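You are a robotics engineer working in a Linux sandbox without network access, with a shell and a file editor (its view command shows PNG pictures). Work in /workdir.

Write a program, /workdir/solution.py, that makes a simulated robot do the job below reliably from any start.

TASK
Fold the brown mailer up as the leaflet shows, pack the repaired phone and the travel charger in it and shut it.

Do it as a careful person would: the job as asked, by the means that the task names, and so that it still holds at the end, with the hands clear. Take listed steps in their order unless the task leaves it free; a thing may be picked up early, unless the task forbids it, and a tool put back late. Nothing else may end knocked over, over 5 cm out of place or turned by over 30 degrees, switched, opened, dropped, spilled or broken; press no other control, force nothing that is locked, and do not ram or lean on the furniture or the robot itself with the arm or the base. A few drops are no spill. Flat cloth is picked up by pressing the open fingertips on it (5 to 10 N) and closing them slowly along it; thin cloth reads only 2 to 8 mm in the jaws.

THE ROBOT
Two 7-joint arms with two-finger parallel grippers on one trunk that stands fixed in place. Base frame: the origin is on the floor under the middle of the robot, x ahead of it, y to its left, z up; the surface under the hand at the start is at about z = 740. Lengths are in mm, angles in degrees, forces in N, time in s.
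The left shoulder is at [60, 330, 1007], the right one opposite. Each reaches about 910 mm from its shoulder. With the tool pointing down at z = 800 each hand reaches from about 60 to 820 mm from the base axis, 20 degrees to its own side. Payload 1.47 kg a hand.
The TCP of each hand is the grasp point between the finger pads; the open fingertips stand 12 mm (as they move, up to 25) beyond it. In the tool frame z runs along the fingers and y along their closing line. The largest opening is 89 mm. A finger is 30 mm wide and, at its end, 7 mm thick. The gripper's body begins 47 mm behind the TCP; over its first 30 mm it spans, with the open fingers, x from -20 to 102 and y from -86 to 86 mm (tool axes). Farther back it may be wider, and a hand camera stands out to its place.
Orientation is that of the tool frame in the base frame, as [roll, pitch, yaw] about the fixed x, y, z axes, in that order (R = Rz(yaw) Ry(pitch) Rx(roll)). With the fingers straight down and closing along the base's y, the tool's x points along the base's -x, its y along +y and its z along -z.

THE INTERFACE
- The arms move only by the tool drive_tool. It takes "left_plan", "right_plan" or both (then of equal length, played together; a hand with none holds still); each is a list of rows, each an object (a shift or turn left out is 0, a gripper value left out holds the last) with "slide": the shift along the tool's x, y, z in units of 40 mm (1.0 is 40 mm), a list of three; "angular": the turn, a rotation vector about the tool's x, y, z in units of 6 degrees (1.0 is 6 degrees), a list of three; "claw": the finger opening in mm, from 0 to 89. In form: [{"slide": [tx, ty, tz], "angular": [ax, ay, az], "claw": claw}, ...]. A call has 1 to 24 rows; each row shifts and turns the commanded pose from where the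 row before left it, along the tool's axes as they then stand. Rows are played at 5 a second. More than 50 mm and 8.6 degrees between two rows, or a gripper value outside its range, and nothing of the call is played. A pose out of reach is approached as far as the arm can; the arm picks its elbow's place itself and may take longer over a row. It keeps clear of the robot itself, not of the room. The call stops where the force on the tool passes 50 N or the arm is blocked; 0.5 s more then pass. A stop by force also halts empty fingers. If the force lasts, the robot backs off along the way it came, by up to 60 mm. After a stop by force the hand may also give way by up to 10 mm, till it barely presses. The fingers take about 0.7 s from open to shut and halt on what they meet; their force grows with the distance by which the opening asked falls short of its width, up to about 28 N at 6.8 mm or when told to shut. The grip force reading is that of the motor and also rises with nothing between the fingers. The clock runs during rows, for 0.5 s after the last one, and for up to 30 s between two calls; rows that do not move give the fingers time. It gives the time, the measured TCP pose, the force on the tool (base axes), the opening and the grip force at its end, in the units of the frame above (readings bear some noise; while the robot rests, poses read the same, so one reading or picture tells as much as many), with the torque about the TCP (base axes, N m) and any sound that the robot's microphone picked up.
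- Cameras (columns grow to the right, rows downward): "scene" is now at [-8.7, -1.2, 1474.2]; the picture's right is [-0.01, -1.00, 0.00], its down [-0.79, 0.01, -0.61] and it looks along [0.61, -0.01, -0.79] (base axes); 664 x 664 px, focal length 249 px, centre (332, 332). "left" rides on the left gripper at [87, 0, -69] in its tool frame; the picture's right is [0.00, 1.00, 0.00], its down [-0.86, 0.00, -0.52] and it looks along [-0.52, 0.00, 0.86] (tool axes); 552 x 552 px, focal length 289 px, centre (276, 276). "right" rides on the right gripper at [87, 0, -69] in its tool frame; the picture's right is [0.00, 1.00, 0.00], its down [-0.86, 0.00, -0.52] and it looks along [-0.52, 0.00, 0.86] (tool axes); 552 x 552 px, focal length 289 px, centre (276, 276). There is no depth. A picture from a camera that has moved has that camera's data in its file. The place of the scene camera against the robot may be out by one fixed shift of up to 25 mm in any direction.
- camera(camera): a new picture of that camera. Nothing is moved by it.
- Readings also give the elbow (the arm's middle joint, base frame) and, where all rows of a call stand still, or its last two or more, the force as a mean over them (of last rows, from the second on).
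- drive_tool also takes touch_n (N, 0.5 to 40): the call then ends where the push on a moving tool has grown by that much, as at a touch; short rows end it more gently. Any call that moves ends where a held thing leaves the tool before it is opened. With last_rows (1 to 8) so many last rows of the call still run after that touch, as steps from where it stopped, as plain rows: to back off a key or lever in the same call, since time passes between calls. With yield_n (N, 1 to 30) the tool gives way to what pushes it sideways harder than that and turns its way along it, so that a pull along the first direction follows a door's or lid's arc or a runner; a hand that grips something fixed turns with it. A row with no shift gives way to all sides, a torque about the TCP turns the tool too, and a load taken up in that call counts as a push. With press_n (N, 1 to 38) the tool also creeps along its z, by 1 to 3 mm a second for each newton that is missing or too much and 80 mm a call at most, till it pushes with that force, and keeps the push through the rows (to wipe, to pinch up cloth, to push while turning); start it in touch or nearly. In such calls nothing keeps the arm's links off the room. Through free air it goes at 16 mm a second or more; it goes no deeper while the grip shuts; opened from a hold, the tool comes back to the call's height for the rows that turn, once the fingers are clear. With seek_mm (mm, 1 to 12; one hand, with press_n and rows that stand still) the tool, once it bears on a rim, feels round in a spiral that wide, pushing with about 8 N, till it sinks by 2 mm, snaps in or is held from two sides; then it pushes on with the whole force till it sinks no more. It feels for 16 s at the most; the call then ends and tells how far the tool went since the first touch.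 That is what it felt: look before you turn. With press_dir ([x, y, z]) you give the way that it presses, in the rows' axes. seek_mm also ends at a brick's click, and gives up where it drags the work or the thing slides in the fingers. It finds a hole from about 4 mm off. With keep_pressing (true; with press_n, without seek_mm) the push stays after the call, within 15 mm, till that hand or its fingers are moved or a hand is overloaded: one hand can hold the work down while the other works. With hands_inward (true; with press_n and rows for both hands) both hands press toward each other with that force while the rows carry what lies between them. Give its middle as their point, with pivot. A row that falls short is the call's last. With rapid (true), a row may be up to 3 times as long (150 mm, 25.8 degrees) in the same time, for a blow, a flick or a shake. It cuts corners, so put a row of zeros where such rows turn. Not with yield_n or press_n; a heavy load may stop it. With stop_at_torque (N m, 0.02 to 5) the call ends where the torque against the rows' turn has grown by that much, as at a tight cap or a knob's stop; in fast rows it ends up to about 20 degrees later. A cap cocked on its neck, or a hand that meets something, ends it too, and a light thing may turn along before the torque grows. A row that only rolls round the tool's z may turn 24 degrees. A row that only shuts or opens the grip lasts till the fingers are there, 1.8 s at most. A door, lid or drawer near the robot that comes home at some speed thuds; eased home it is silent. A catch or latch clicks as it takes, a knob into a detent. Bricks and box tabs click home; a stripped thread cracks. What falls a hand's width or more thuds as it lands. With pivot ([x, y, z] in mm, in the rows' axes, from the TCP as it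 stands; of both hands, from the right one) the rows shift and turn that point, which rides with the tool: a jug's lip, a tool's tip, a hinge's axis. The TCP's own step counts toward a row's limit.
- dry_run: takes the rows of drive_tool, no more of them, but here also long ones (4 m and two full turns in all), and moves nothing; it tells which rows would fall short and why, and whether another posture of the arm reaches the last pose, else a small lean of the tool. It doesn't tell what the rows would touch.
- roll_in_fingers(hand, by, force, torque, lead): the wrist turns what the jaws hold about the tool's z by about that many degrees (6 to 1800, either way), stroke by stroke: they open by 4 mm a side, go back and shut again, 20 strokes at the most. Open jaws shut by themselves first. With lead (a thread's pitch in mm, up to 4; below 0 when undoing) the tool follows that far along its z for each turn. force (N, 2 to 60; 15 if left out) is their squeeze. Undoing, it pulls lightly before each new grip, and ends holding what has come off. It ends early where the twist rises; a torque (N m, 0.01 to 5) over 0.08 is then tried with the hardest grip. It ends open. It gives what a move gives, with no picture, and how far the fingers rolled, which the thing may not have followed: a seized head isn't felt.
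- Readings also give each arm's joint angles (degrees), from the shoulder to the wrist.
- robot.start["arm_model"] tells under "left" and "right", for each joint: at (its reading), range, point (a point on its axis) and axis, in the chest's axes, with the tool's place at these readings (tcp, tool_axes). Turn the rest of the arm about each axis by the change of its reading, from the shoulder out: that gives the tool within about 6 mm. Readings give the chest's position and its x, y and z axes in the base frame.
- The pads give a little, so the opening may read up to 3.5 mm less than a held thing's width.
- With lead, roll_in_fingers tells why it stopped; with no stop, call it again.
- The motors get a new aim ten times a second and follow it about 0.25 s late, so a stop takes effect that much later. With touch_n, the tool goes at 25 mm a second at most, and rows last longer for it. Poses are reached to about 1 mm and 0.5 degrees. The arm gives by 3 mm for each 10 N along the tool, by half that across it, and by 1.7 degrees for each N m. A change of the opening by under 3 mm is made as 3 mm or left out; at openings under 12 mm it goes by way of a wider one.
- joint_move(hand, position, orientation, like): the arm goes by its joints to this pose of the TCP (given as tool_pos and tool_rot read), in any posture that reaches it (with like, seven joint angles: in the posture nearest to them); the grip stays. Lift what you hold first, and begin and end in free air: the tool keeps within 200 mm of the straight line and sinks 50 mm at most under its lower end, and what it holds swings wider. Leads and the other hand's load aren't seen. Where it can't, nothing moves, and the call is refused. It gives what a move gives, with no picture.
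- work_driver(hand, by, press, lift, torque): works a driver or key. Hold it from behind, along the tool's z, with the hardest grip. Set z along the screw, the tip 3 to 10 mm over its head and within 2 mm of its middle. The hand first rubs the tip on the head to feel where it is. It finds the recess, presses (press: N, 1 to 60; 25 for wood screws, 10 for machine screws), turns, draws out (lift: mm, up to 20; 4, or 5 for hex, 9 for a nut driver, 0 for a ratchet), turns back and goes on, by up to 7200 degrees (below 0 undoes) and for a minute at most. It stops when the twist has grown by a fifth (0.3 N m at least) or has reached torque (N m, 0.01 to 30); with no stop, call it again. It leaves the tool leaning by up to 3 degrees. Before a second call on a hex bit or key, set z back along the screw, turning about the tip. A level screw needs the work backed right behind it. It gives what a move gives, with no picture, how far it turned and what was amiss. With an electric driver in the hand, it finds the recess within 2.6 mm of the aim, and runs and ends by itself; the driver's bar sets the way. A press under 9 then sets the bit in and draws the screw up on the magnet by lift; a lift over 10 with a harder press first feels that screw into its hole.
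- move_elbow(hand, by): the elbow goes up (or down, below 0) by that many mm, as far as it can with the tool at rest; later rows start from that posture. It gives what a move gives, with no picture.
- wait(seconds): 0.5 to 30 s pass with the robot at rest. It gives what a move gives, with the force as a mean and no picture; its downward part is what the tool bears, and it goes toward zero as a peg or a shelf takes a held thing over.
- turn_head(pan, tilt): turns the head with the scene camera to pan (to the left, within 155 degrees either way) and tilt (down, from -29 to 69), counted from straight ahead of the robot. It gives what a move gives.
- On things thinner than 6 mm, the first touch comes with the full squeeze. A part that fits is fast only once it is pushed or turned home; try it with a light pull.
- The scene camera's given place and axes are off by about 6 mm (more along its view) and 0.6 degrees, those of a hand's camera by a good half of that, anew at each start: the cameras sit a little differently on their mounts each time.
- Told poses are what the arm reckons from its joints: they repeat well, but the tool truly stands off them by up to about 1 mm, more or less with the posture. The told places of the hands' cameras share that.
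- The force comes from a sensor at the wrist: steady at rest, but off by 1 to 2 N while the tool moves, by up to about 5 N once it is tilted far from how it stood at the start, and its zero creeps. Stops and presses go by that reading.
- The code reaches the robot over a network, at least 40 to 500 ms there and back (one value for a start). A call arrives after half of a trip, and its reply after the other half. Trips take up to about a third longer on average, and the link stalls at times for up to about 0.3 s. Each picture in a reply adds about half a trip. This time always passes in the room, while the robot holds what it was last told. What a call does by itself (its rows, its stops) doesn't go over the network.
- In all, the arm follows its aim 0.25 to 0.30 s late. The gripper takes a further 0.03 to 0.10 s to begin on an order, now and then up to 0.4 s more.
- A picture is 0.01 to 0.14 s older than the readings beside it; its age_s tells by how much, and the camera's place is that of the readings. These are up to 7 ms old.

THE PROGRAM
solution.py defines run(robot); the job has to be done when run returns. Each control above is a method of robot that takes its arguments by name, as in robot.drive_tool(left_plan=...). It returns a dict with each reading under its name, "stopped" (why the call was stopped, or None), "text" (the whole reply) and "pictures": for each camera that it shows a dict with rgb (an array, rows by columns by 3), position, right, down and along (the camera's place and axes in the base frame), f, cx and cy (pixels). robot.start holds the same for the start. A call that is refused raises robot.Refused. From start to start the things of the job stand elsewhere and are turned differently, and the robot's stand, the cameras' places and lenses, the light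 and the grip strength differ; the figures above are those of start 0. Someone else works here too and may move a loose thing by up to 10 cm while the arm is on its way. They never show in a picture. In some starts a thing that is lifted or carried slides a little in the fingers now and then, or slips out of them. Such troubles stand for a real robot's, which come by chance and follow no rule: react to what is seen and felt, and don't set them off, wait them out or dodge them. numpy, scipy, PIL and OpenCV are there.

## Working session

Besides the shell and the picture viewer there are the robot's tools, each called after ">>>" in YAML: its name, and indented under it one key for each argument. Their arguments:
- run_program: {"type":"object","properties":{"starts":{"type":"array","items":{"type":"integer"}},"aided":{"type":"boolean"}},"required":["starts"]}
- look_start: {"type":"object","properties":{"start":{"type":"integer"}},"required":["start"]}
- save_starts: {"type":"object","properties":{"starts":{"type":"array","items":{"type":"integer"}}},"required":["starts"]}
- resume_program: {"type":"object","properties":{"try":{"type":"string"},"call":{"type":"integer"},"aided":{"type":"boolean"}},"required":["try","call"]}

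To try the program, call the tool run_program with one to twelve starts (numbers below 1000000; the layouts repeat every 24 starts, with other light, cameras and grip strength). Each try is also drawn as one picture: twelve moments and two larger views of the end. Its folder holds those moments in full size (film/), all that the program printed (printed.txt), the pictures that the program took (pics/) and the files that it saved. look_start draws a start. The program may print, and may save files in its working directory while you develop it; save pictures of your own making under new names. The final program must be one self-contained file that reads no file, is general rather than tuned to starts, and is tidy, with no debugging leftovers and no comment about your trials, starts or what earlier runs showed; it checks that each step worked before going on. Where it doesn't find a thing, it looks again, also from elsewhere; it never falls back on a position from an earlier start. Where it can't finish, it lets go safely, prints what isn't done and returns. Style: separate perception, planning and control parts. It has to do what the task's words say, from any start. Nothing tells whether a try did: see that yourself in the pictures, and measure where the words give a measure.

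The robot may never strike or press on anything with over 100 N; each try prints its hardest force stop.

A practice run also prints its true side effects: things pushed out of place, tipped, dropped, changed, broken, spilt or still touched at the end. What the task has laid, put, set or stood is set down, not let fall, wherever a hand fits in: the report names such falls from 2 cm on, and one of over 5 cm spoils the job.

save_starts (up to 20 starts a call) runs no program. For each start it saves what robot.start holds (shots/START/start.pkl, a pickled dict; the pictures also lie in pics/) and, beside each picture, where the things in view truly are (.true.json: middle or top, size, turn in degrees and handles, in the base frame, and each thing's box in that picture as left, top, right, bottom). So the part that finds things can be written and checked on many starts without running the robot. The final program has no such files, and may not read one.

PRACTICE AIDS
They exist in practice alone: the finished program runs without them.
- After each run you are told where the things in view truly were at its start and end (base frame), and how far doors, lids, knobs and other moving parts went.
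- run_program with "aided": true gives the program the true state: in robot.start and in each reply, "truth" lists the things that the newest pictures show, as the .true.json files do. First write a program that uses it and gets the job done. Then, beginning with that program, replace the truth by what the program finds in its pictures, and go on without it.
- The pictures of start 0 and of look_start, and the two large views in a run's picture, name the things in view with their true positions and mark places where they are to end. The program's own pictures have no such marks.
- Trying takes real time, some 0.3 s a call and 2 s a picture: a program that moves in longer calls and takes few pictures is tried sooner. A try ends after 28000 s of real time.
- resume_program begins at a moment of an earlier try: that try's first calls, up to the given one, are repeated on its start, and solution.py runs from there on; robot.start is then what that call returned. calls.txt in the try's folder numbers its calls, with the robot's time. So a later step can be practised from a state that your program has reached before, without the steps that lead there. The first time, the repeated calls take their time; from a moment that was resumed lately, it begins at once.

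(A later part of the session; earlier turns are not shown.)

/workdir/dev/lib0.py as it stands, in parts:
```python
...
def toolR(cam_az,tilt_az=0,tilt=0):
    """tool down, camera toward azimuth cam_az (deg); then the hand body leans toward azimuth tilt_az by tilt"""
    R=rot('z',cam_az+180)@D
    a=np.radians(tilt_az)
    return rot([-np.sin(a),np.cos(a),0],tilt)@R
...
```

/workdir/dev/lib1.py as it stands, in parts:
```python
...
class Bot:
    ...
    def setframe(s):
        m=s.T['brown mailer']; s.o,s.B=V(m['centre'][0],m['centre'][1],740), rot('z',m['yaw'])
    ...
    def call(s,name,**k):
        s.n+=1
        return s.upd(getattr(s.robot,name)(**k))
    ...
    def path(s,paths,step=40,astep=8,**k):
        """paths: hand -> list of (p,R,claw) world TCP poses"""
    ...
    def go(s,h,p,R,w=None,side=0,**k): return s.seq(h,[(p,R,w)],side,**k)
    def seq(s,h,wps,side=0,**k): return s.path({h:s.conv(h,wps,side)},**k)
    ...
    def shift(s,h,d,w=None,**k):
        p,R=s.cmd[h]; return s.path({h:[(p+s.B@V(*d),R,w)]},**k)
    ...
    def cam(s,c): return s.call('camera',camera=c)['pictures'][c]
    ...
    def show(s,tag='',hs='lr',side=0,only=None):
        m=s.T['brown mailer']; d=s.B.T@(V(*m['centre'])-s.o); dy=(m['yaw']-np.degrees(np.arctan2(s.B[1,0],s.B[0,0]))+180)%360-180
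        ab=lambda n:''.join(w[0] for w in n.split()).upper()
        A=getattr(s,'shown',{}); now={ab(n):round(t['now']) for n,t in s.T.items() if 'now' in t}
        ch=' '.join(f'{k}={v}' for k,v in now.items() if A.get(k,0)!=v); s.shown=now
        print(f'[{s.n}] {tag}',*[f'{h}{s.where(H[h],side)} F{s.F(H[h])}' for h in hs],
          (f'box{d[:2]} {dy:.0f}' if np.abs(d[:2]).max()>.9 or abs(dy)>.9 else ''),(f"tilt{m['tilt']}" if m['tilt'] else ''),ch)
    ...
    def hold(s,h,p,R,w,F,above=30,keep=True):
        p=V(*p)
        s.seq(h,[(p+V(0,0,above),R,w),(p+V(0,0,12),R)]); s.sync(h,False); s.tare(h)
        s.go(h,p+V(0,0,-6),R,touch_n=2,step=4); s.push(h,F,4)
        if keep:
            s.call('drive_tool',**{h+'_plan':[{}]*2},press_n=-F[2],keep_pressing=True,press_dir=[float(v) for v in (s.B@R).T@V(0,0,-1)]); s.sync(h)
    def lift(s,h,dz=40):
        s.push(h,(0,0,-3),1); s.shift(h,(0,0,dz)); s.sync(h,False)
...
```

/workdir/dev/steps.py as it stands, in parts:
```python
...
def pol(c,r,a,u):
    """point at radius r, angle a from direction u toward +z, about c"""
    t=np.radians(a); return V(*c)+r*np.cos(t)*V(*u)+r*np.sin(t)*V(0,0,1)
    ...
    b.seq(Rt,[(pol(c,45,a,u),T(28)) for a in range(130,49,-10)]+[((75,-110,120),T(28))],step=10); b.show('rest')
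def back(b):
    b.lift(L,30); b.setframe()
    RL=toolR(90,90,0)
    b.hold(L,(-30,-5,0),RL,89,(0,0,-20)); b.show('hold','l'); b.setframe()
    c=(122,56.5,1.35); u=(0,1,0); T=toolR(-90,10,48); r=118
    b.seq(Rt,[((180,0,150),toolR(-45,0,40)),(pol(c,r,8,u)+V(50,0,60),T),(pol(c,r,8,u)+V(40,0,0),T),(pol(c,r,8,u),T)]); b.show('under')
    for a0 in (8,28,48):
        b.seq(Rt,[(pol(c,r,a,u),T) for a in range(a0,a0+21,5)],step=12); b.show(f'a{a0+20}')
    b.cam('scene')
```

```bash
cd /workdir; python3 - <<'E'
s=open('dev/steps.py').read()
i=s.index("def back(b):")
s=s[:i]+'''def back(b):
    b.lift(L,30); b.setframe()
    RL=toolR(90,90,0)
    b.hold(L,(-30,-5,0),RL,89,(0,0,-20)); b.show('hold','l'); b.setframe()
    back1(b)
def backpt(a):
    I=lambda *v: np.interp(a,(10,50,75,100,140),v)
    return pol((I(112,108,95,70,60),56.5,1.35),I(132,132,125,112,105),a,(0,1,0)), toolR(I(-60,-45,-35,-35,-35),I(30,45,55,55,55),I(45,45,42,35,20))
def back1(b):
    p,T=backpt(10)
    b.seq(Rt,[((190,0,150),toolR(-45,0,35)),(p+V(55,10,70),T),(p+V(45,10,0),T),(p,T)]); b.show('under')
    for a0 in (10,30,50,70):
        b.seq(Rt,[backpt(a) for a in range(a0,a0+21,5)],step=12); b.show(f'a{a0+20}','r')
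    b.call('wait',seconds=3)
    b.seq(Rt,[backpt(a) for a in range(90,29,-10)]); b.show('back','')
def back2(b):
    b.lift(L,90); b.setframe(); RL=toolR(180,180,20)
    b.go(L,(-150,-5,100),toolR(135,180,10))
    b.hold(L,(-195,0,0),RL,89,(0,0,-25),above=60); b.show('hold','l'); b.setframe()
    for a0 in (30,90,110):
        b.seq(Rt,[backpt(a) for a in range(a0,{30:91,90:111,110:131}[a0],5)],step=15); b.show(f'a{a0}+','r')
    b.go(Rt,*backpt(135),step=5); b.show('135','r')
    b.go(Rt,*backpt(139),step=5); b.show('139','r')
    b.call('wait',seconds=12); b.show('held','r')
    b.seq(Rt,[backpt(a) for a in range(130,59,-10)],step=20); b.shift(Rt,(100,0,50)); b.show('rest','')
def ear(b,h,sx,sy):
    """sx=+1 right, sy=+1 back"""
    c=V(sx*95,sy*58.5,24); r=40
    def pt(e,r=r):
        t=np.radians(e); return c+r*V(sx*np.cos(t),-sy*np.sin(t),0)
    def T(e):
        la=np.interp(e,(0,60,140),(0,0,-12 if sy>0 else 0))*sy; ln=np.interp(e,(0,90,140),(50,45,30)) if sy>0 else np.interp(e,(0,90,140),(25,20,10))
        a=la if sx>0 else 180-la
        return toolR(a-sx*90 if sy>0 else a+sx*90,a,ln)
    p=pt(-30)+V(0,sy*4,0)
    b.seq(h,[(p+V(sx*50,0,90),T(0),0),(p+V(sx*40,0,10),T(0)),(p,T(0))]); b.show('at ear',h[0])
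    for e0,e1 in ((-20,40),(40,90),(90,120)):
        b.seq(h,[(pt(e),T(e)) for e in range(e0,e1+1,10)],step=10); b.show(f'e{e1}',h[0])
    b.go(h,pt(132),T(132),step=4); b.show('e132',h[0])
    b.call('wait',seconds=12)
    b.seq(h,[(pt(e),T(e)) for e in range(120,49,-10)]+[(pt(50)+V(sx*50,0,10),T(50)),(pt(50)+V(sx*60,0,90),T(50))],step=15); b.show('rest','')
'''
open('dev/steps.py','w').write(s)
E
cat > solution.py <<'E'
import sys; sys.path.insert(0,'/workdir/dev')
from steps import *
def run(robot):
    b=Bot(robot,True)
    back1(b); back2(b)
    b.cam('right')
    ear(b,Rt,1,1)
    b.cam('scene')
E
sed -n 66,72p runs/028_start9/calls.txt
```

```text
66 109.5 s drive_tool
67 110.2 s drive_tool
68 111.0 s drive_tool
69 112.0 s drive_tool
70 117.0 s drive_tool
71 119.3 s drive_tool
72 120.9 s drive_tool
```

>>> resume_program:
  try: "028_start9"
  call: 69
  aided: true

```text
start 9: the program ran to its end; ended at 201 s after 36 calls; force stops 0; side effects: mailer left inner is still touched; picture: runs/029_start9/film.png
truly, at the start (base frame, mm): brown mailer middle [566.0, 38.0, 741.0], turned -69.0 degrees; repaired phone middle [728.0, -282.0, 748.0], turned 112.0 degrees; brown mailer inside top [569.0, 40.0, 743.0], turned -69.0 degrees; travel charger middle [763.0, -177.0, 750.0], turned -32.0 degrees; brown mailer left front ear middle [443.0, 120.0, 741.0], turned to -0.0 degrees (shut 90.0, open 0.0); brown mailer left wall top middle [508.0, 191.0, 741.0], turned to 0.0 degrees (shut 90.0, open 0.0); brown mailer left inner wall middle [496.0, 222.0, 741.0], turned to 0.0 degrees (shut 90.0, open 0.0); brown mailer left outer wall middle [520.0, 159.0, 741.0], turned to -0.0 degrees (shut 90.0, open 0.0); brown mailer front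 wall middle [485.0, 8.0, 741.0], turned to 0.0 degrees (shut 90.0, open 0.0); brown mailer left back ear middle [603.0, 181.0, 741.0], turned to 0.0 degrees (shut 90.0, open 0.0); brown mailer right front ear middle [528.0, -104.0, 741.0], turned to -0.0 degrees (shut 90.0, open 0.0); brown mailer back wall middle [647.0, 69.0, 741.0], turned to -0.0 degrees (shut 90.0, open 0.0); brown mailer left lid wing middle [688.0, 202.0, 741.0], turned to 0.0 degrees (shut 90.0, open 0.0); brown mailer right inner wall middle [635.0, -145.0, 741.0], turned to 0.0 degrees (shut 90.0, open 0.0); brown mailer right wall top middle [624.0, -114.0, 741.0], turned to 0.0 degrees (shut 90.0, open 0.0); brown mailer lid middle [727.0, 100.0, 741.0], turned to -0.0 degrees (shut 90.0, open 0.0)
truly, at the end (base frame, mm): brown mailer middle [453.0, -5.0, 742.0], turned -84.0 degrees; repaired phone middle [728.0, -282.0, 748.0], turned 112.0 degrees; brown mailer inside top [457.0, -5.0, 743.0], turned -84.0 degrees; travel charger middle [763.0, -177.0, 750.0], turned -32.0 degrees; brown mailer left inner wall middle [432.0, 190.0, 741.0], turned to 0.1 degrees (shut 90.0, open 0.0); brown mailer left wall top middle [435.0, 157.0, 741.0], turned to -0.0 degrees (shut 90.0, open 0.0); brown mailer left outer wall middle [439.0, 123.0, 742.0], turned to -0.0 degrees (shut 90.0, open 0.0); brown mailer left front ear middle [380.0, 107.0, 770.0], turned to -0.9 degrees (shut 90.0, open 0.0); brown mailer left back ear middle [524.0, 123.0, 751.0], turned to 0.0 degrees (shut 90.0, open 0.0); brown mailer right inner wall middle [475.0, -200.0, 742.0], turned to 0.0 degrees (shut 90.0, open 0.0); brown mailer right wall top middle [471.0, -167.0, 742.0], turned to -0.1 degrees (shut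 90.0, open 0.0); brown mailer right outer wall middle [467.0, -133.0, 742.0], turned to 0.0 degrees (shut 90.0, open 0.0); brown mailer right front ear middle [407.0, -131.0, 770.0], turned to -0.9 degrees (shut 90.0, open 0.0); brown mailer right back ear middle [550.0, -115.0, 751.0], turned to 0.0 degrees (shut 90.0, open 0.0); brown mailer left lid wing middle [607.0, 122.0, 777.0], turned to 0.2 degrees (shut 90.0, open 0.0); brown mailer right lid wing middle [632.0, -95.0, 777.0], turned to -0.7 degrees (shut 90.0, open 0.0)
truly, parts that move: brown mailer left front ear turns from 90 (shut) to 0 (open) degrees: -0 at the start, -12.2 to 0.4 on the way, -0.9 at the end; brown mailer left wall top turns from 90 (shut) to 0 (open) degrees: 0 at the start, -0.3 to 0 on the way, -0 at the end; brown mailer left inner wall turns from 90 (shut) to 0 (open) degrees: 0 at the start, -0.3 to 0.1 on the way, 0.1 at the end; brown mailer left outer wall turns from 90 (shut) to 0 (open) degrees: -0 at the start, -0.1 to 0.4 on the way, -0 at the end; brown mailer front wall turns from 90 (shut) to 0 (open) degrees: 0 at the start, 0 to 140.7 on the way, 83.6 at the end; brown mailer left back ear turns from 90 (shut) to 0 (open) degrees: 0 at the start, 0 to 0.1 on the way, 0 at the end; brown mailer right front ear turns from 90 (shut) to 0 (open) degrees: -0 at the start, -12.2 to 0.4 on the way, -0.9 at the end; brown mailer back wall turns from 90 (shut) to 0 (open) degrees: -0 at the start, -0 to 22.4 on the way, 18.7 at the end
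  SHORT right hand out of reach, approached as far as the arm can: row 14 (row 14: the arm is stretched; short by 7.0 mm and 1.0 degrees)
[3] under l[-31.8  -1.3   2.9] F[-1.  -0.1 19.9] r[168.  189.8  96.6] F[-0.   1.4 -0.7]   FW=84 BW=21 LFE=-1 RFE=-1
[4] a30 r[109.6 170.4  65.9] F[-0.   1.3 -0.8]   BW=17 L=-2 RLW=-2
[5] a50 r[107.5 141.4 101. ] F[-0.   1.5 -0.9]   
[6] a70 r[ 97.3  99.8 119.3] F[-0.2  1.3 -0.8]   
[7] a90 r[ 79.7  56.2 117. ] F[-0.3  1.1 -0.6]   
[9] back   
[19] hold l[-194.7    0.7    7.4] F[ 0.3 -0.8 26.1] box[-0.2 -2. ] -1  BW=19 RLW=-1
[20] a30+ r[ 80.2  55.3 117.3] F[-0.4  1.  -0.4]   
[21] a90+ r[ 68.2  18.3 103.4] F[-0.1  0.7 -0.8]   
[22] a110+ r[ 63.3 -13.9  80.8] F[-0.1  0.7 -0.5]   
[23] 135 r[ 61.2 -19.5  74.6] F[-0.1  0.3 -0.5]   
[24] 139 r[ 60.7 -24.   69.3] F[-0.1  0.7 -0.2]   
[25] held r[ 60.6 -23.9  69.4] F[-0.2  0.7 -0.1]   
[27] rest   
[29] at ear r[130.1  81.6  23.5] F[-0.2  1.1 -0.8]   
[30] e40 r[126.1  31.9  22.5] F[ 0.1  1.  -0.7]   
[31] e90 r[96.3 17.1 22.8] F[ 0.1  1.  -0.7]   
[32] e120 r[76.4 23.  23.2] F[ 0.2  0.8 -0.6]   
[33] e132 r[68.7 27.8 22.7] F[-0.1  0.5 -0.5]   
[35] rest
```

```bash
cd /workdir; ls; ls runs | tail -5; cat solution.py; cat dev/lib0.py dev/lib1.py dev/steps.py
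```

```text
dev
pics
runs
shots
solution.py
start0
025_start9
026_start9
027_start9
028_start9
029_start9
import sys; sys.path.insert(0,'/workdir/dev')
from steps import *
def run(robot):
    b=Bot(robot,True)
    back1(b); back2(b)
    b.cam('right')
    ear(b,Rt,1,1)
    b.cam('scene')
import numpy as np, time, json
from scipy.spatial.transform import Rotation as Rot
from kin import Arm
np.set_printoptions(precision=1,suppress=True,linewidth=200)
def rot(ax,deg):
    ax={'x':[1,0,0],'y':[0,1,0],'z':[0,0,1]}[ax] if isinstance(ax,str) else ax
    ax=np.array(ax,float); return Rot.from_rotvec(ax/np.linalg.norm(ax)*np.radians(deg)).as_matrix()
D=np.diag([-1.,1,-1])
V=lambda *a: np.array(a,float)
def tipz(w):
    y=w/2+26.0-35.0
    return 59.1+np.sqrt(55.0**2-y*y)+61-149.8
def toolR(cam_az,tilt_az=0,tilt=0):
    """tool down, camera toward azimuth cam_az (deg); then the hand body leans toward azimuth tilt_az by tilt"""
    R=rot('z',cam_az+180)@D
    a=np.radians(tilt_az)
    return rot([-np.sin(a),np.cos(a),0],tilt)@R
H={'l':'left','r':'right'}
class Bot:
    def __init__(s,robot):
        s.robot=robot; s.r=robot.start; s.T={}; s.upd(robot.start); s.n=0
        s.cmd={h:s.pose(h) for h in H.values()}; s.w={h:s.r[h+'_grip_width'] for h in H.values()}
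        import pickle; s.model=pickle.load(open('/workdir/shots/0/start.pkl','rb'))
        s.setframe()
    def setframe(s):
        m=s.T['brown mailer']; s.o,s.B=V(m['centre'][0],m['centre'][1],740), rot('z',m['yaw'])
    def upd(s,r):
        if 'left_tool_pos' in r: s.r=r
        for t in r.get('truth',[]) or []: s.T[t['name'].replace('brown mailer ','')]=t
        s.last=r
        return r
    def pose(s,h): return np.array(s.r[h+'_tool_pos']), Rot.from_euler('xyz',s.r[h+'_tool_rot'],degrees=True).as_matrix()
    def F(s,h): return np.array(s.r[h+'_contact_force'])
    def call(s,name,**k):
        s.n+=1
        return s.upd(getattr(s.robot,name)(**k))
    def sync(s,h):
        p,R=s.pose(h); f=R.T@s.F(h); s.cmd[h]=(p-R@(f*V(.6,.6,.55)),R)
    def rows(s,p0,R0,p,R,n,claw=None):
        rv=Rot.from_matrix(R0.T@R).as_rotvec(); rows=[];Rc=R0
        for i in range(n):
            rows.append({'slide':[float(v) for v in Rc.T@(p-p0)/n/40],'angular':[float(v) for v in np.degrees(rv)/n/6]})
            if claw is not None: rows[-1]['claw']=float(claw)
            Rc=Rc@Rot.from_rotvec(rv/n).as_matrix()
        return rows
    def tcp(s,p,R,off=(0,0,0)):
        R=s.B@R; return s.o+s.B@np.array(p,float)-R@np.array(off,float),R
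    def path(s,paths,step=40,astep=8,**k):
        """paths: hand -> list of (p,R,claw) world TCP poses"""
        hs=list(paths); plans={h:[] for h in hs}; cur={h:s.cmd[h] for h in hs}
        for i in range(len(paths[hs[0]])):
            n=1
            for h in hs:
                p,R,c=paths[h][i]; p0,R0=cur[h]
                a=np.degrees(np.linalg.norm(Rot.from_matrix(R0.T@R).as_rotvec()))
                n=int(max(n,np.ceil(np.linalg.norm(p-p0)/step),np.ceil(a/astep)))
            for h in hs:
                p,R,c=paths[h][i]; plans[h]+=s.rows(*cur[h],p,R,n,c); cur[h]=(p,R)
                if c is not None: s.w[h]=c
        for i in range(0,len(plans[hs[0]]),24):
            r=s.call('drive_tool',**{h+'_plan':plans[h][i:i+24] for h in hs},**k)
            short=[l for l in r['text'].split('\n') if 'out of reach' in l]
            if short: print('  SHORT',short[0][:220])
            if r['stopped'] or short:
                if r['stopped'] and 'as was asked' not in r['stopped']: print('  STOP',hs,r['stopped'][:150])
                for h in hs: s.sync(h)
                return False
        s.cmd.update(cur)
        if 'press_n' in k:
            for h in hs: s.sync(h)
        return True
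    def tipoff(s,w,side=0,dy=0,dz=0,dx=0): return V(dx,side*(w/2+dy),tipz(w)+dz)
    def go(s,h,p,R,w=None,side=0,**k):
        """fingertip point (side 0: between fingers; +-1 pad edge of that finger) to p in box frame"""
        return s.seq(h,[(p,R,w)],side,**k)
    def seq(s,h,wps,side=0,**k):
        return s.path({h:s.conv(h,wps,side)},**k)
    def conv(s,h,wps,side=0):
        out=[]; w=s.w[h]
        for a in wps:
            c=a[2] if len(a)>2 else None
            if c is not None: w=c
            out.append((*s.tcp(a[0],a[1],s.tipoff(w,side)),c))
        return out
    def where(s,h,side=0,cmd=False):
        p,R=s.cmd[h] if cmd else s.pose(h); return s.B.T@(p+R@s.tipoff(s.r[h+'_grip_width'],side)-s.o)
    def press(s,h,n,rows=5):
        s.call('drive_tool',**{h+'_plan':[{}]*rows},press_n=n,keep_pressing=True); s.sync(h)
    def natural(s,h,p,R):
        arm=Arm(s.model,h); sg=-1 if h=='left' else 1
        sh=arm.pt[0]; w=p-R[:,2]*200; az=np.arctan2(*(w-sh)[1::-1]); best=None
        for q7 in (-2,0,2):
          for q5 in (0,-1,1):
            q,ok=arm.ik(p,R,np.array([sg*az,0.3,0,1.8,q5,1.0,q7]))
            if ok:
                c=abs(q[2])+0.3*abs(q[6])+0.3*abs(q[4])
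                if best is None or c<best[0]: best=(c,q)
        return None if best is None else np.degrees(best[1])
    def jgo(s,h,p,R,side=0):
        p,R=s.tcp(p,R,s.tipoff(s.w[h],side)); q=s.natural(h,p,R)
        r=s.call('joint_move',hand=h,position=list(map(float,p)),orientation=list(map(float,Rot.from_matrix(R).as_euler('xyz',degrees=True))),like=[float(v) for v in q])
        s.cmd[h]=(p,R)
        if r['stopped']: print('  jgo',h,r['stopped']); s.sync(h)
    def cam(s,c): return s.call('camera',camera=c)['pictures'][c]
    def ang(s,n): return s.T[n]['now'] if n in s.T else None
    def show(s,tag='',hs='lr',side=0):
        m=s.T['brown mailer']; d=s.B.T@(V(*m['centre'])-s.o)
        ab=lambda n:''.join(w[0] for w in n.split()).upper()
        snd=[l for l in s.last['text'].split('\n') if 'sound' in l or 'hear' in l or 'click' in l]
        print(f'[{s.n}] {tag}',*[f'{h}{s.where(H[h],side)} e{s.where(H[h],side)-s.where(H[h],side,True)} F{s.B.T@s.F(H[h])}' for h in hs],
          f'box{d[:2]}',m['yaw'],m['tilt'] or '',' '.join(f'{ab(n)}={t["now"]:.0f}' for n,t in s.T.items() if 'now' in t and abs(t['now'])>0.5),*snd)
    def hold(s,h,p,R,w,n,above=30):
        p=V(*p)
        s.go(h,p+V(0,0,above),R,w); s.go(h,p+V(0,0,7),R)
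        s.go(h,p+V(0,0,-6),R,touch_n=2,step=4)
        s.call('drive_tool',**{h+'_plan':[{}]*5},press_n=n,keep_pressing=True,press_dir=[float(v) for v in (s.B@R).T@V(0,0,-1)]); s.sync(h)
    def lift(s,h,dz=40):
        s.sync(h); p,R=s.cmd[h]
        for i in range(3):
            if s.path({h:[(p+V(0,0,dz),R,None)]}): break
    def drag(s,h,o2,yaw2,at=(0,20,0),az=180,n=12):
        R=toolR(az); p=V(*at)
        s.jgo(h,p+V(0,0,120),R); s.go(h,p+V(0,0,10),R,80); s.go(h,p+V(0,0,-6),R,touch_n=2,step=4)
        p[2]=s.where(h)[2]-n*.55; s.go(h,p,R)
        s.o,s.B=V(*o2,740),rot('z',yaw2); s.go(h,p,R,step=15,astep=4); s.lift(h,60); s.show('dragged',''); s.cam('scene'); s.setframe()
    def resume(s):
        s.cam('scene'); s.setframe()
        for h in H.values(): s.sync(h)
import numpy as np, time, json
from scipy.spatial.transform import Rotation as Rot
from kin import Arm
from lib0 import rot,D,V,tipz,toolR
np.set_printoptions(precision=1,suppress=True,linewidth=200)
H={'l':'left','r':'right'}
def ang_between(A,B): return np.degrees(np.linalg.norm(Rot.from_matrix(A.T@B).as_rotvec()))
class Bot:
    def __init__(s,robot,resume=False):
        s.robot=robot; s.r=robot.start; s.T={}; s.upd(robot.start); s.n=0
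        if 'left_tool_pos' not in s.r or resume: s.call('wait',seconds=.5); s.cam('scene')
        s.w={h:s.r[h+'_grip_width'] for h in H.values()}
        s.zero={h:np.zeros(3) for h in H.values()}; s.cmd={}
        for h in H.values(): s.sync(h)
        import pickle; s.model=pickle.load(open('/workdir/shots/0/start.pkl','rb'))
        s.setframe()
    def setframe(s):
        m=s.T['brown mailer']; s.o,s.B=V(m['centre'][0],m['centre'][1],740), rot('z',m['yaw'])
    def upd(s,r):
        if 'left_tool_pos' in r: s.r=r
        for t in r.get('truth',[]) or []: s.T[t['name'].replace('brown mailer ','')]=t
        s.last=r
        for l in r['text'].split('\n'):
            if any(k in l for k in('sound','click','thud','microphone')): print('   SOUND',l[:150])
        return r
    def pose(s,h): return np.array(s.r[h+'_tool_pos']), Rot.from_euler('xyz',s.r[h+'_tool_rot'],degrees=True).as_matrix()
    def Fw(s,h): return np.array(s.r[h+'_contact_force'])-s.zero[h]
    def F(s,h): return s.B.T@s.Fw(h)
    def tare(s,h): s.zero[h]=np.array(s.r[h+'_contact_force'])
    def call(s,name,**k):
        s.n+=1
        return s.upd(getattr(s.robot,name)(**k))
    def sync(s,h,load=True):
        p,R=s.pose(h); f=s.Fw(h); s.cmd[h]=(p-(f*.55 if load and np.linalg.norm(f)>2.5 else 0),R)
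    def rows(s,p0,R0,p,R,n,w0=None,w=None):
        rv=Rot.from_matrix(R0.T@R).as_rotvec(); rows=[];Rc=R0
        for i in range(n):
            rows.append({'slide':[float(v) for v in Rc.T@(p-p0)/n/40],'angular':[float(v) for v in np.degrees(rv)/n/6]})
            if w is not None and w!=w0: rows[-1]['claw']=float(w)
            Rc=Rc@Rot.from_rotvec(rv/n).as_matrix()
        return rows
    def tcp(s,p,R,off=(0,0,0)):
        R=s.B@R; return s.o+s.B@np.array(p,float)-R@np.array(off,float),R
    def path(s,paths,step=40,astep=8,**k):
        """paths: hand -> list of (p,R,claw) world TCP poses"""
        hs=list(paths); pts={h:[] for h in hs}; cur={h:s.cmd[h] for h in hs}
        for i in range(len(paths[hs[0]])):
            n=1
            for h in hs:
                p,R,c=paths[h][i]; p0,R0=cur[h]
                n=int(max(n,np.ceil(np.linalg.norm(p-p0)/step),np.ceil(ang_between(R0,R)/astep)))
            for h in hs:
                p,R,c=paths[h][i]; p0,R0=cur[h]; rv=Rot.from_matrix(R0.T@R).as_rotvec()
                pts[h]+=[(p0+(p-p0)*t,R0@Rot.from_rotvec(rv*t).as_matrix(),c) for t in np.arange(1,n+1)/n]; cur[h]=(p,R)
        i=0; N=len(pts[hs[0]]); retries=0
        while i<N:
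            plans={}; m=min(24,N-i)
            for h in hs:
                c=s.cmd[h]; rows=[]
                for p,R,w in pts[h][i:i+m]:
                    d=p-c[0]; L=np.linalg.norm(d); p=c[0]+d*min(1,49/max(L,1e-9))
                    rv=Rot.from_matrix(c[1].T@R).as_rotvec(); rv*=min(1,np.radians(8.5)/max(np.linalg.norm(rv),1e-9)); R=c[1]@Rot.from_rotvec(rv).as_matrix()
                    rows+=s.rows(*c,p,R,1,s.w[h],w); c=(p,R)
                    if w is not None: s.w[h]=w
                plans[h]=rows; s.cmd[h]=c
            r=s.call('drive_tool',**{h+'_plan':plans[h] for h in hs},**k)
            short=[l for l in r['text'].split('\n') if 'out of reach' in l]
            if short: print('  SHORT',short[0][:220])
            st=r['stopped']
            if st and 'left the tool' in st and retries<20:
                print('  (left tool)',st[:40]); retries+=1
                for h in hs: s.sync(h,False)
                i+=max(0,int(st.split('row ')[1].split()[0])-1); continue
            if st or short:
                if st and 'as was asked' not in st: print('  STOP',hs,st[:150])
                for h in hs: s.sync(h,not(st and 'now the measured' in st))
                return False
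            i+=m
        if 'press_n' in k:
            for h in hs: s.sync(h)
        return True
    def tipoff(s,w,side=0): return V(0,side*w/2,tipz(w))
    def go(s,h,p,R,w=None,side=0,**k): return s.seq(h,[(p,R,w)],side,**k)
    def seq(s,h,wps,side=0,**k): return s.path({h:s.conv(h,wps,side)},**k)
    def conv(s,h,wps,side=0):
        out=[]; w=s.w[h]
        for a in wps:
            c=a[2] if len(a)>2 else None
            if c is not None: w=c
            out.append((*s.tcp(a[0],a[1],s.tipoff(w,side)),c))
        return out
    def shift(s,h,d,w=None,**k):
        p,R=s.cmd[h]; return s.path({h:[(p+s.B@V(*d),R,w)]},**k)
    def claw(s,h,w): return s.shift(h,(0,0,0),w)
    def where(s,h,side=0,cmd=False):
        p,R=s.cmd[h] if cmd else s.pose(h); return s.B.T@(p+R@s.tipoff(s.r[h+'_grip_width'],side)-s.o)
    def natural(s,h,p,R):
        arm=Arm(s.model,h); sg=-1 if h=='left' else 1
        sh=arm.pt[0]; w=p-R[:,2]*200; az=np.arctan2(*(w-sh)[1::-1]); best=None
        for q7 in (-2,0,2):
          for q5 in (0,-1,1):
            q,ok=arm.ik(p,R,np.array([sg*az,0.3,0,1.8,q5,1.0,q7]))
            if ok:
                c=abs(q[2])+0.3*abs(q[6])+0.3*abs(q[4])
                if best is None or c<best[0]: best=(c,q)
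        return None if best is None else np.degrees(best[1])
    def jgo(s,h,p,R,side=0):
        p,R=s.tcp(p,R,s.tipoff(s.w[h],side)); q=s.natural(h,p,R)
        r=s.call('joint_move',hand=h,position=list(map(float,p)),orientation=list(map(float,Rot.from_matrix(R).as_euler('xyz',degrees=True))),like=[float(v) for v in q])
        s.cmd[h]=(p,R)
        if r['stopped']: print('  jgo',h,r['stopped']); s.sync(h)
        s.tare(h)
    def cam(s,c): return s.call('camera',camera=c)['pictures'][c]
    def ang(s,n): return s.T[n]['now'] if n in s.T else None
    def show(s,tag='',hs='lr',side=0,only=None):
        m=s.T['brown mailer']; d=s.B.T@(V(*m['centre'])-s.o); dy=(m['yaw']-np.degrees(np.arctan2(s.B[1,0],s.B[0,0]))+180)%360-180
        ab=lambda n:''.join(w[0] for w in n.split()).upper()
        A=getattr(s,'shown',{}); now={ab(n):round(t['now']) for n,t in s.T.items() if 'now' in t}
        ch=' '.join(f'{k}={v}' for k,v in now.items() if A.get(k,0)!=v); s.shown=now
        print(f'[{s.n}] {tag}',*[f'{h}{s.where(H[h],side)} F{s.F(H[h])}' for h in hs],
          (f'box{d[:2]} {dy:.0f}' if np.abs(d[:2]).max()>.9 or abs(dy)>.9 else ''),(f"tilt{m['tilt']}" if m['tilt'] else ''),ch)
    def push(s,h,F,n=3,tol=2):
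        """make the tool push with F (box frame)"""
        for i in range(n):
            e=V(*F)+s.F(h)
            if np.abs(e).max()<tol: break
            s.shift(h,e*.5,step=6)
    def hold(s,h,p,R,w,F,above=30,keep=True):
        p=V(*p)
        s.seq(h,[(p+V(0,0,above),R,w),(p+V(0,0,12),R)]); s.sync(h,False); s.tare(h)
        s.go(h,p+V(0,0,-6),R,touch_n=2,step=4); s.push(h,F,4)
        if keep:
            s.call('drive_tool',**{h+'_plan':[{}]*2},press_n=-F[2],keep_pressing=True,press_dir=[float(v) for v in (s.B@R).T@V(0,0,-1)]); s.sync(h)
    def lift(s,h,dz=40):
        s.push(h,(0,0,-3),1); s.shift(h,(0,0,dz)); s.sync(h,False)
    def drag(s,h,o2,yaw2,at=(0,20,0),az=180,n=20):
        R=toolR(az); p=V(*at)
        s.jgo(h,p+V(0,0,120),R); s.hold(h,p,R,89,(0,0,-n),keep=False); p=s.where(h,cmd=True)
        s.o,s.B=V(*o2,740),rot('z',yaw2); s.go(h,p,R,step=15,astep=4); s.show('dragged',h[0]);s.lift(h,60); s.show('up',''); s.cam('scene'); s.setframe()
from lib1 import *
L,Rt='left','right'
def pol(c,r,a,u):
    """point at radius r, angle a from direction u toward +z, about c"""
    t=np.radians(a); return V(*c)+r*np.cos(t)*V(*u)+r*np.sin(t)*V(0,0,1)
def az(u): return np.degrees(np.arctan2(u[1],u[0]))
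def drag2(b,o2,yaw2,pl=(-195,0,0),pr=(195,0,0)):
    P={L:V(*pl),Rt:V(*pr)}; Rw=toolR(0)
    for h in P:
        b.claw(h,0); b.jgo(h,P[h]+V(0,0,80),b.B.T@Rw); b.go(h,P[h]+V(0,0,12),b.B.T@Rw); b.tare(h)
    b.path({h:b.conv(h,[(P[h]+V(0,0,-2),b.B.T@Rw)]) for h in P},step=5)
    o1,y1=b.o,az(b.B[:,0]); ps={h:[] for h in P}
    for t in np.linspace(0,1,8):
        b.o,b.B=o1+(V(*o2,740)-o1)*t,rot('z',y1+(yaw2-y1)*t)
        for h in P: ps[h]+=b.conv(h,[(P[h]+V(0,0,-2),b.B.T@Rw)])
    b.call('drive_tool',left_plan=[{}]*4,right_plan=[{}]*4,press_n=14); b.show('pressed')
    b.path(ps,step=8,press_n=14); b.show('dragged')
    b.path({h:[(b.pose(h)[0]+V(0,0,80),b.pose(h)[1],None)] for h in P}); b.show('up',''); b.cam('scene'); b.setframe()
    for h in P: b.sync(h,False)
def flift(b,h,edge,u,r,amax,cam,pre=12,w=50,lean=6,dwell=0):
    """friction lift of the edge point (outward direction u) about a hinge r behind it"""
    u=V(*u); e=V(*edge); R=toolR(cam,az(u),lean); sd=1 if R[:,1]@u>0 else -1
    b.go(h,e+u*8+V(0,0,40),R,w,sd); b.go(h,e+u*8+V(0,0,10),R,None,sd); b.sync(h,False); b.tare(h)
    b.go(h,e+u*7+V(0,0,-5),R,None,sd,touch_n=2,step=2)
    b.shift(h,-u*9+V(0,0,-.5),step=5)
    b.push(h,-u*pre+V(0,0,-2),5,1.5); b.show('preload',h[0],sd)
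    p=b.where(h,sd,True); r=r-pre*.55; c=p-u*r
    n=int(np.ceil(r*np.radians(amax)/7))
    b.seq(h,[(pol(c,r,a,u),R) for a in np.linspace(0,amax,n+1)[1:]]+[(pol(c,r,amax,u),R)]*dwell,sd); b.show('lifted',h[0],sd)
    b.seq(h,[(pol(c,r+22,amax,u),R),(pol(c,r+22,amax,u)+u*40,R)],sd); b.show('off',''); b.sync(h,False)
def invert(b):
    RL=toolR(90,90,20); b.claw(L,89)
    b.jgo(L,(0,92,100),RL); b.hold(L,(5,90,0),RL,89,(0,-7,-34)); b.setframe(); b.show('hold','l')
    b.jgo(Rt,(30,-135,80),toolR(0,-90,6))
    flift(b,Rt,(30,-117,0),(0,-1,0),173.5,62,0,pre=10,dwell=5)
    b.go(Rt,(60,-170,150),toolR(0,-90,6))
    b.lift(L,80); b.show('released','')
def front(b):
    RL=toolR(90,90,10)
    b.go(L,(-30,25,70),RL); b.hold(L,(-30,25,0),RL,89,(0,-7,-34),above=40); b.show('hold','l'); b.setframe()
    flift(b,Rt,(40,-117,0),(0,-1,0),60.5,55,0,pre=12,dwell=5)

def front2(b):
    c=(55,-56.5,1.35); u=(0,-1,0); T=lambda l: toolR(0,-55,l)
    b.seq(Rt,[((55,-140,60),T(28),0),((55,-128,12),T(28))])
    b.seq(Rt,[(pol(c,45,a,u),T(28)) for a in range(14,125,10)],step=10); b.show('124')
    b.go(Rt,pol(c,45,132,u),T(28),step=3); b.show('132')
    b.go(Rt,pol(c,45,138,u),T(28),step=3); b.show('138')
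    b.call('wait',seconds=12)
    b.seq(Rt,[(pol(c,45,a,u),T(28)) for a in range(130,49,-10)]+[((75,-110,120),T(28))],step=10); b.show('rest')
def back(b):
    b.lift(L,30); b.setframe()
    RL=toolR(90,90,0)
    b.hold(L,(-30,-5,0),RL,89,(0,0,-20)); b.show('hold','l'); b.setframe()
    back1(b)
def backpt(a):
    I=lambda *v: np.interp(a,(10,50,75,100,140),v)
    return pol((I(112,108,95,70,60),56.5,1.35),I(132,132,125,112,105),a,(0,1,0)), toolR(I(-60,-45,-35,-35,-35),I(30,45,55,55,55),I(45,45,42,35,20))
def back1(b):
    p,T=backpt(10)
    b.seq(Rt,[((190,0,150),toolR(-45,0,35)),(p+V(55,10,70),T),(p+V(45,10,0),T),(p,T)]); b.show('under')
    for a0 in (10,30,50,70):
        b.seq(Rt,[backpt(a) for a in range(a0,a0+21,5)],step=12); b.show(f'a{a0+20}','r')
    b.call('wait',seconds=3)
    b.seq(Rt,[backpt(a) for a in range(90,29,-10)]); b.show('back','')
def back2(b):
    b.lift(L,90); b.setframe(); RL=toolR(180,180,20)
    b.go(L,(-150,-5,100),toolR(135,180,10))
    b.hold(L,(-195,0,0),RL,89,(0,0,-25),above=60); b.show('hold','l'); b.setframe()
    for a0 in (30,90,110):
        b.seq(Rt,[backpt(a) for a in range(a0,{30:91,90:111,110:131}[a0],5)],step=15); b.show(f'a{a0}+','r')
    b.go(Rt,*backpt(135),step=5); b.show('135','r')
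    b.go(Rt,*backpt(139),step=5); b.show('139','r')
    b.call('wait',seconds=12); b.show('held','r')
    b.seq(Rt,[backpt(a) for a in range(130,59,-10)],step=20); b.shift(Rt,(100,0,50)); b.show('rest','')
def ear(b,h,sx,sy):
    """sx=+1 right, sy=+1 back"""
    c=V(sx*95,sy*58.5,24); r=40
    def pt(e,r=r):
        t=np.radians(e); return c+r*V(sx*np.cos(t),-sy*np.sin(t),0)
    def T(e):
        la=np.interp(e,(0,60,140),(0,0,-12 if sy>0 else 0))*sy; ln=np.interp(e,(0,90,140),(50,45,30)) if sy>0 else np.interp(e,(0,90,140),(25,20,10))
        a=la if sx>0 else 180-la
        return toolR(a-sx*90 if sy>0 else a+sx*90,a,ln)
    p=pt(-30)+V(0,sy*4,0)
    b.seq(h,[(p+V(sx*50,0,90),T(0),0),(p+V(sx*40,0,10),T(0)),(p,T(0))]); b.show('at ear',h[0])
    for e0,e1 in ((-20,40),(40,90),(90,120)):
        b.seq(h,[(pt(e),T(e)) for e in range(e0,e1+1,10)],step=10); b.show(f'e{e1}',h[0])
    b.go(h,pt(132),T(132),step=4); b.show('e132',h[0])
    b.call('wait',seconds=12)
    b.seq(h,[(pt(e),T(e)) for e in range(120,49,-10)]+[(pt(50)+V(sx*50,0,10),T(50)),(pt(50)+V(sx*60,0,90),T(50))],step=15); b.show('rest','')
```

```bash
cd /workdir; cat dev/kin.py dev/ortho.py dev/o1.py dev/mont.py; ls start0/pics shots/0 shots/0/pics
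```

```text
import numpy as np, pickle
from scipy.spatial.transform import Rotation as Rot
def rodr(a,t):
    K=np.array([[0,-a[2],a[1]],[a[2],0,-a[0]],[-a[1],a[0],0]]); return np.eye(3)+np.sin(t)*K+(1-np.cos(t))*K@K
class Arm:
    def __init__(s,start,h):
        m=start['arm_model'][h]; c=np.array(start['chest position'])
        s.at=np.radians(m['at']); s.lo,s.hi=np.radians(m['range']).T
        s.pt=np.array(m['point'])+c; s.ax=np.array(m['axis']); s.ax/=np.linalg.norm(s.ax,axis=1)[:,None]
        s.tcp=np.array(m['tcp'])+c; s.R=np.array(m['tool_axes']).T
    def fk(s,q):
        R=np.eye(3); t=np.zeros(3); P=[];A=[]
        for i in range(7):
            P.append(R@s.pt[i]+t); A.append(R@s.ax[i])
            Ri=rodr(s.ax[i],q[i]-s.at[i]); t=t+R@(s.pt[i]-Ri@s.pt[i]); R=R@Ri
        return R@s.tcp+t,R@s.R,np.array(P),np.array(A)
    def ik(s,p,Rg,q,it=100,margin=3):
        q=q.copy(); m=np.radians(margin)
        for _ in range(it):
            x,R,P,A=s.fk(q)
            e=np.r_[(p-x)/200,Rot.from_matrix(Rg@R.T).as_rotvec()]
            if np.linalg.norm(e)<1e-3: return q,True
            J=np.r_[np.cross(A,x-P).T/200,A.T]
            dq=J.T@np.linalg.solve(J@J.T+0.003*np.eye(6),e)
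            dq*=min(1,0.3/np.abs(dq).max())
            q=np.clip(q+dq,s.lo+m,s.hi-m)
        return q,False
if __name__=='__main__':
    from lib0 import V,rot,D
    d=pickle.load(open('/workdir/shots/0/start.pkl','rb'))
    for h in('left','right'):
        a=Arm(d,h); print(h,a.fk(np.zeros(7)))
    a=Arm(d,'left')
    for tilt in (-30,-15,0,15,30,45,60,80):
        for r in np.arange(900,400,-10):
            q,ok=a.ik(V(60+r,330,770),rot('y',-tilt)@D,np.radians([0,30,0,90,0,60,-170.]))
            if ok: print(tilt,r,np.degrees(q)); break
import json,cv2,numpy as np,sys
from lib0 import *
def load(f):
    c=json.load(open(f[:-4]+'.json')); c={k:np.array(v) for k,v in c.items()}; c['rgb']=cv2.imread(f)[...,::-1].copy(); return c
def proj(c,P):
    d=P-c['position']; z=d@c['along']; return np.stack([c['cx']+c['f']*(d@c['right'])/z,c['cy']+c['f']*(d@c['down'])/z],-1)
def ortho(c,o,B,x0,x1,y0,y1,s,z=2.7):
    X,Y=np.meshgrid(np.arange(x0,x1,1/s),np.arange(y1,y0,-1/s))
    P=np.stack([X,Y,X*0+z],-1)@B.T+o
    uv=(proj(c,P)-0.5).astype(np.float32)
    return cv2.remap(c['rgb'],uv[...,0],uv[...,1],cv2.INTER_CUBIC)
if __name__=='__main__':
    import glob
    fs=sorted(glob.glob('/workdir/runs/006_start9/pics/*t.png'))[2:7]
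    o,B=V(566,38,740),rot('z',-69)
    im=ortho(load(fs[0]),o,B,0,240,-130,130,4); im2=ortho(load(fs[4]),o,B,-160,20,30,290,4)
    for I,x0,y1 in((im,0,130),(im2,-160,290)):
        for x in range(-240,240,20):
            for y in range(-140,300,20):
                cv2.circle(I,((x-x0)*4,(y1-y)*4),1,(0,0,255),-1)
                if x%40==0 and y%40==0: cv2.putText(I,f'{x},{y}',((x-x0)*4+2,(y1-y)*4-2),0,0.35,(0,0,255))
    cv2.imwrite('/workdir/dev/a.png',np.hstack([im,im2])[...,::-1])
from ortho import *
import sys
ims=[]
for s in map(int,sys.argv[1:]):
    c=load(f'/workdir/shots/{s}/pics/000_scene.png')
    im=ortho(c,V(0,0,740),rot('z',-90),-900,600,150,1100,0.35,0).copy()
    for x in range(200,1100,100):
        for y in range(-600,900,100):
            cv2.circle(im,(int((900-y)*.35),int((1100-x)*.35)),2 if y==0 or x==300 else 1,(0,0,255),-1)
    cv2.putText(im,str(s),(5,20),0,0.6,(255,255,0),2); ims.append(im)
cv2.imwrite('a.png',np.vstack([np.hstack(ims[i:i+3]) for i in range(0,len(ims),3)])[...,::-1])
import sys
from PIL import Image, ImageDraw
out=sys.argv[1]; cols=int(sys.argv[2]); sz=int(sys.argv[3]); fs=sys.argv[4:]
ims=[Image.open(f).convert('RGB') for f in fs]
h=int(sz*ims[0].height/ims[0].width)
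im=Image.new('RGB',(cols*sz,((len(fs)+cols-1)//cols)*h))
for i,(f,a) in enumerate(zip(fs,ims)):
    a=a.resize((sz,h),Image.LANCZOS); ImageDraw.Draw(a).text((3,3),f.split('/')[-1][:-4],fill=(255,255,0))
    im.paste(a,((i%cols)*sz,(i//cols)*h))
im.save(out)
shots/0:
pics
start.pkl

shots/0/pics:
000_left.json
000_left.png
000_left.true.json
000_right.json
000_right.png
000_right.true.json
000_scene.json
000_scene.png
000_scene.true.json

start0/pics:
000_left.json
000_left.png
000_right.json
000_right.png
000_scene.json
000_scene.png
```

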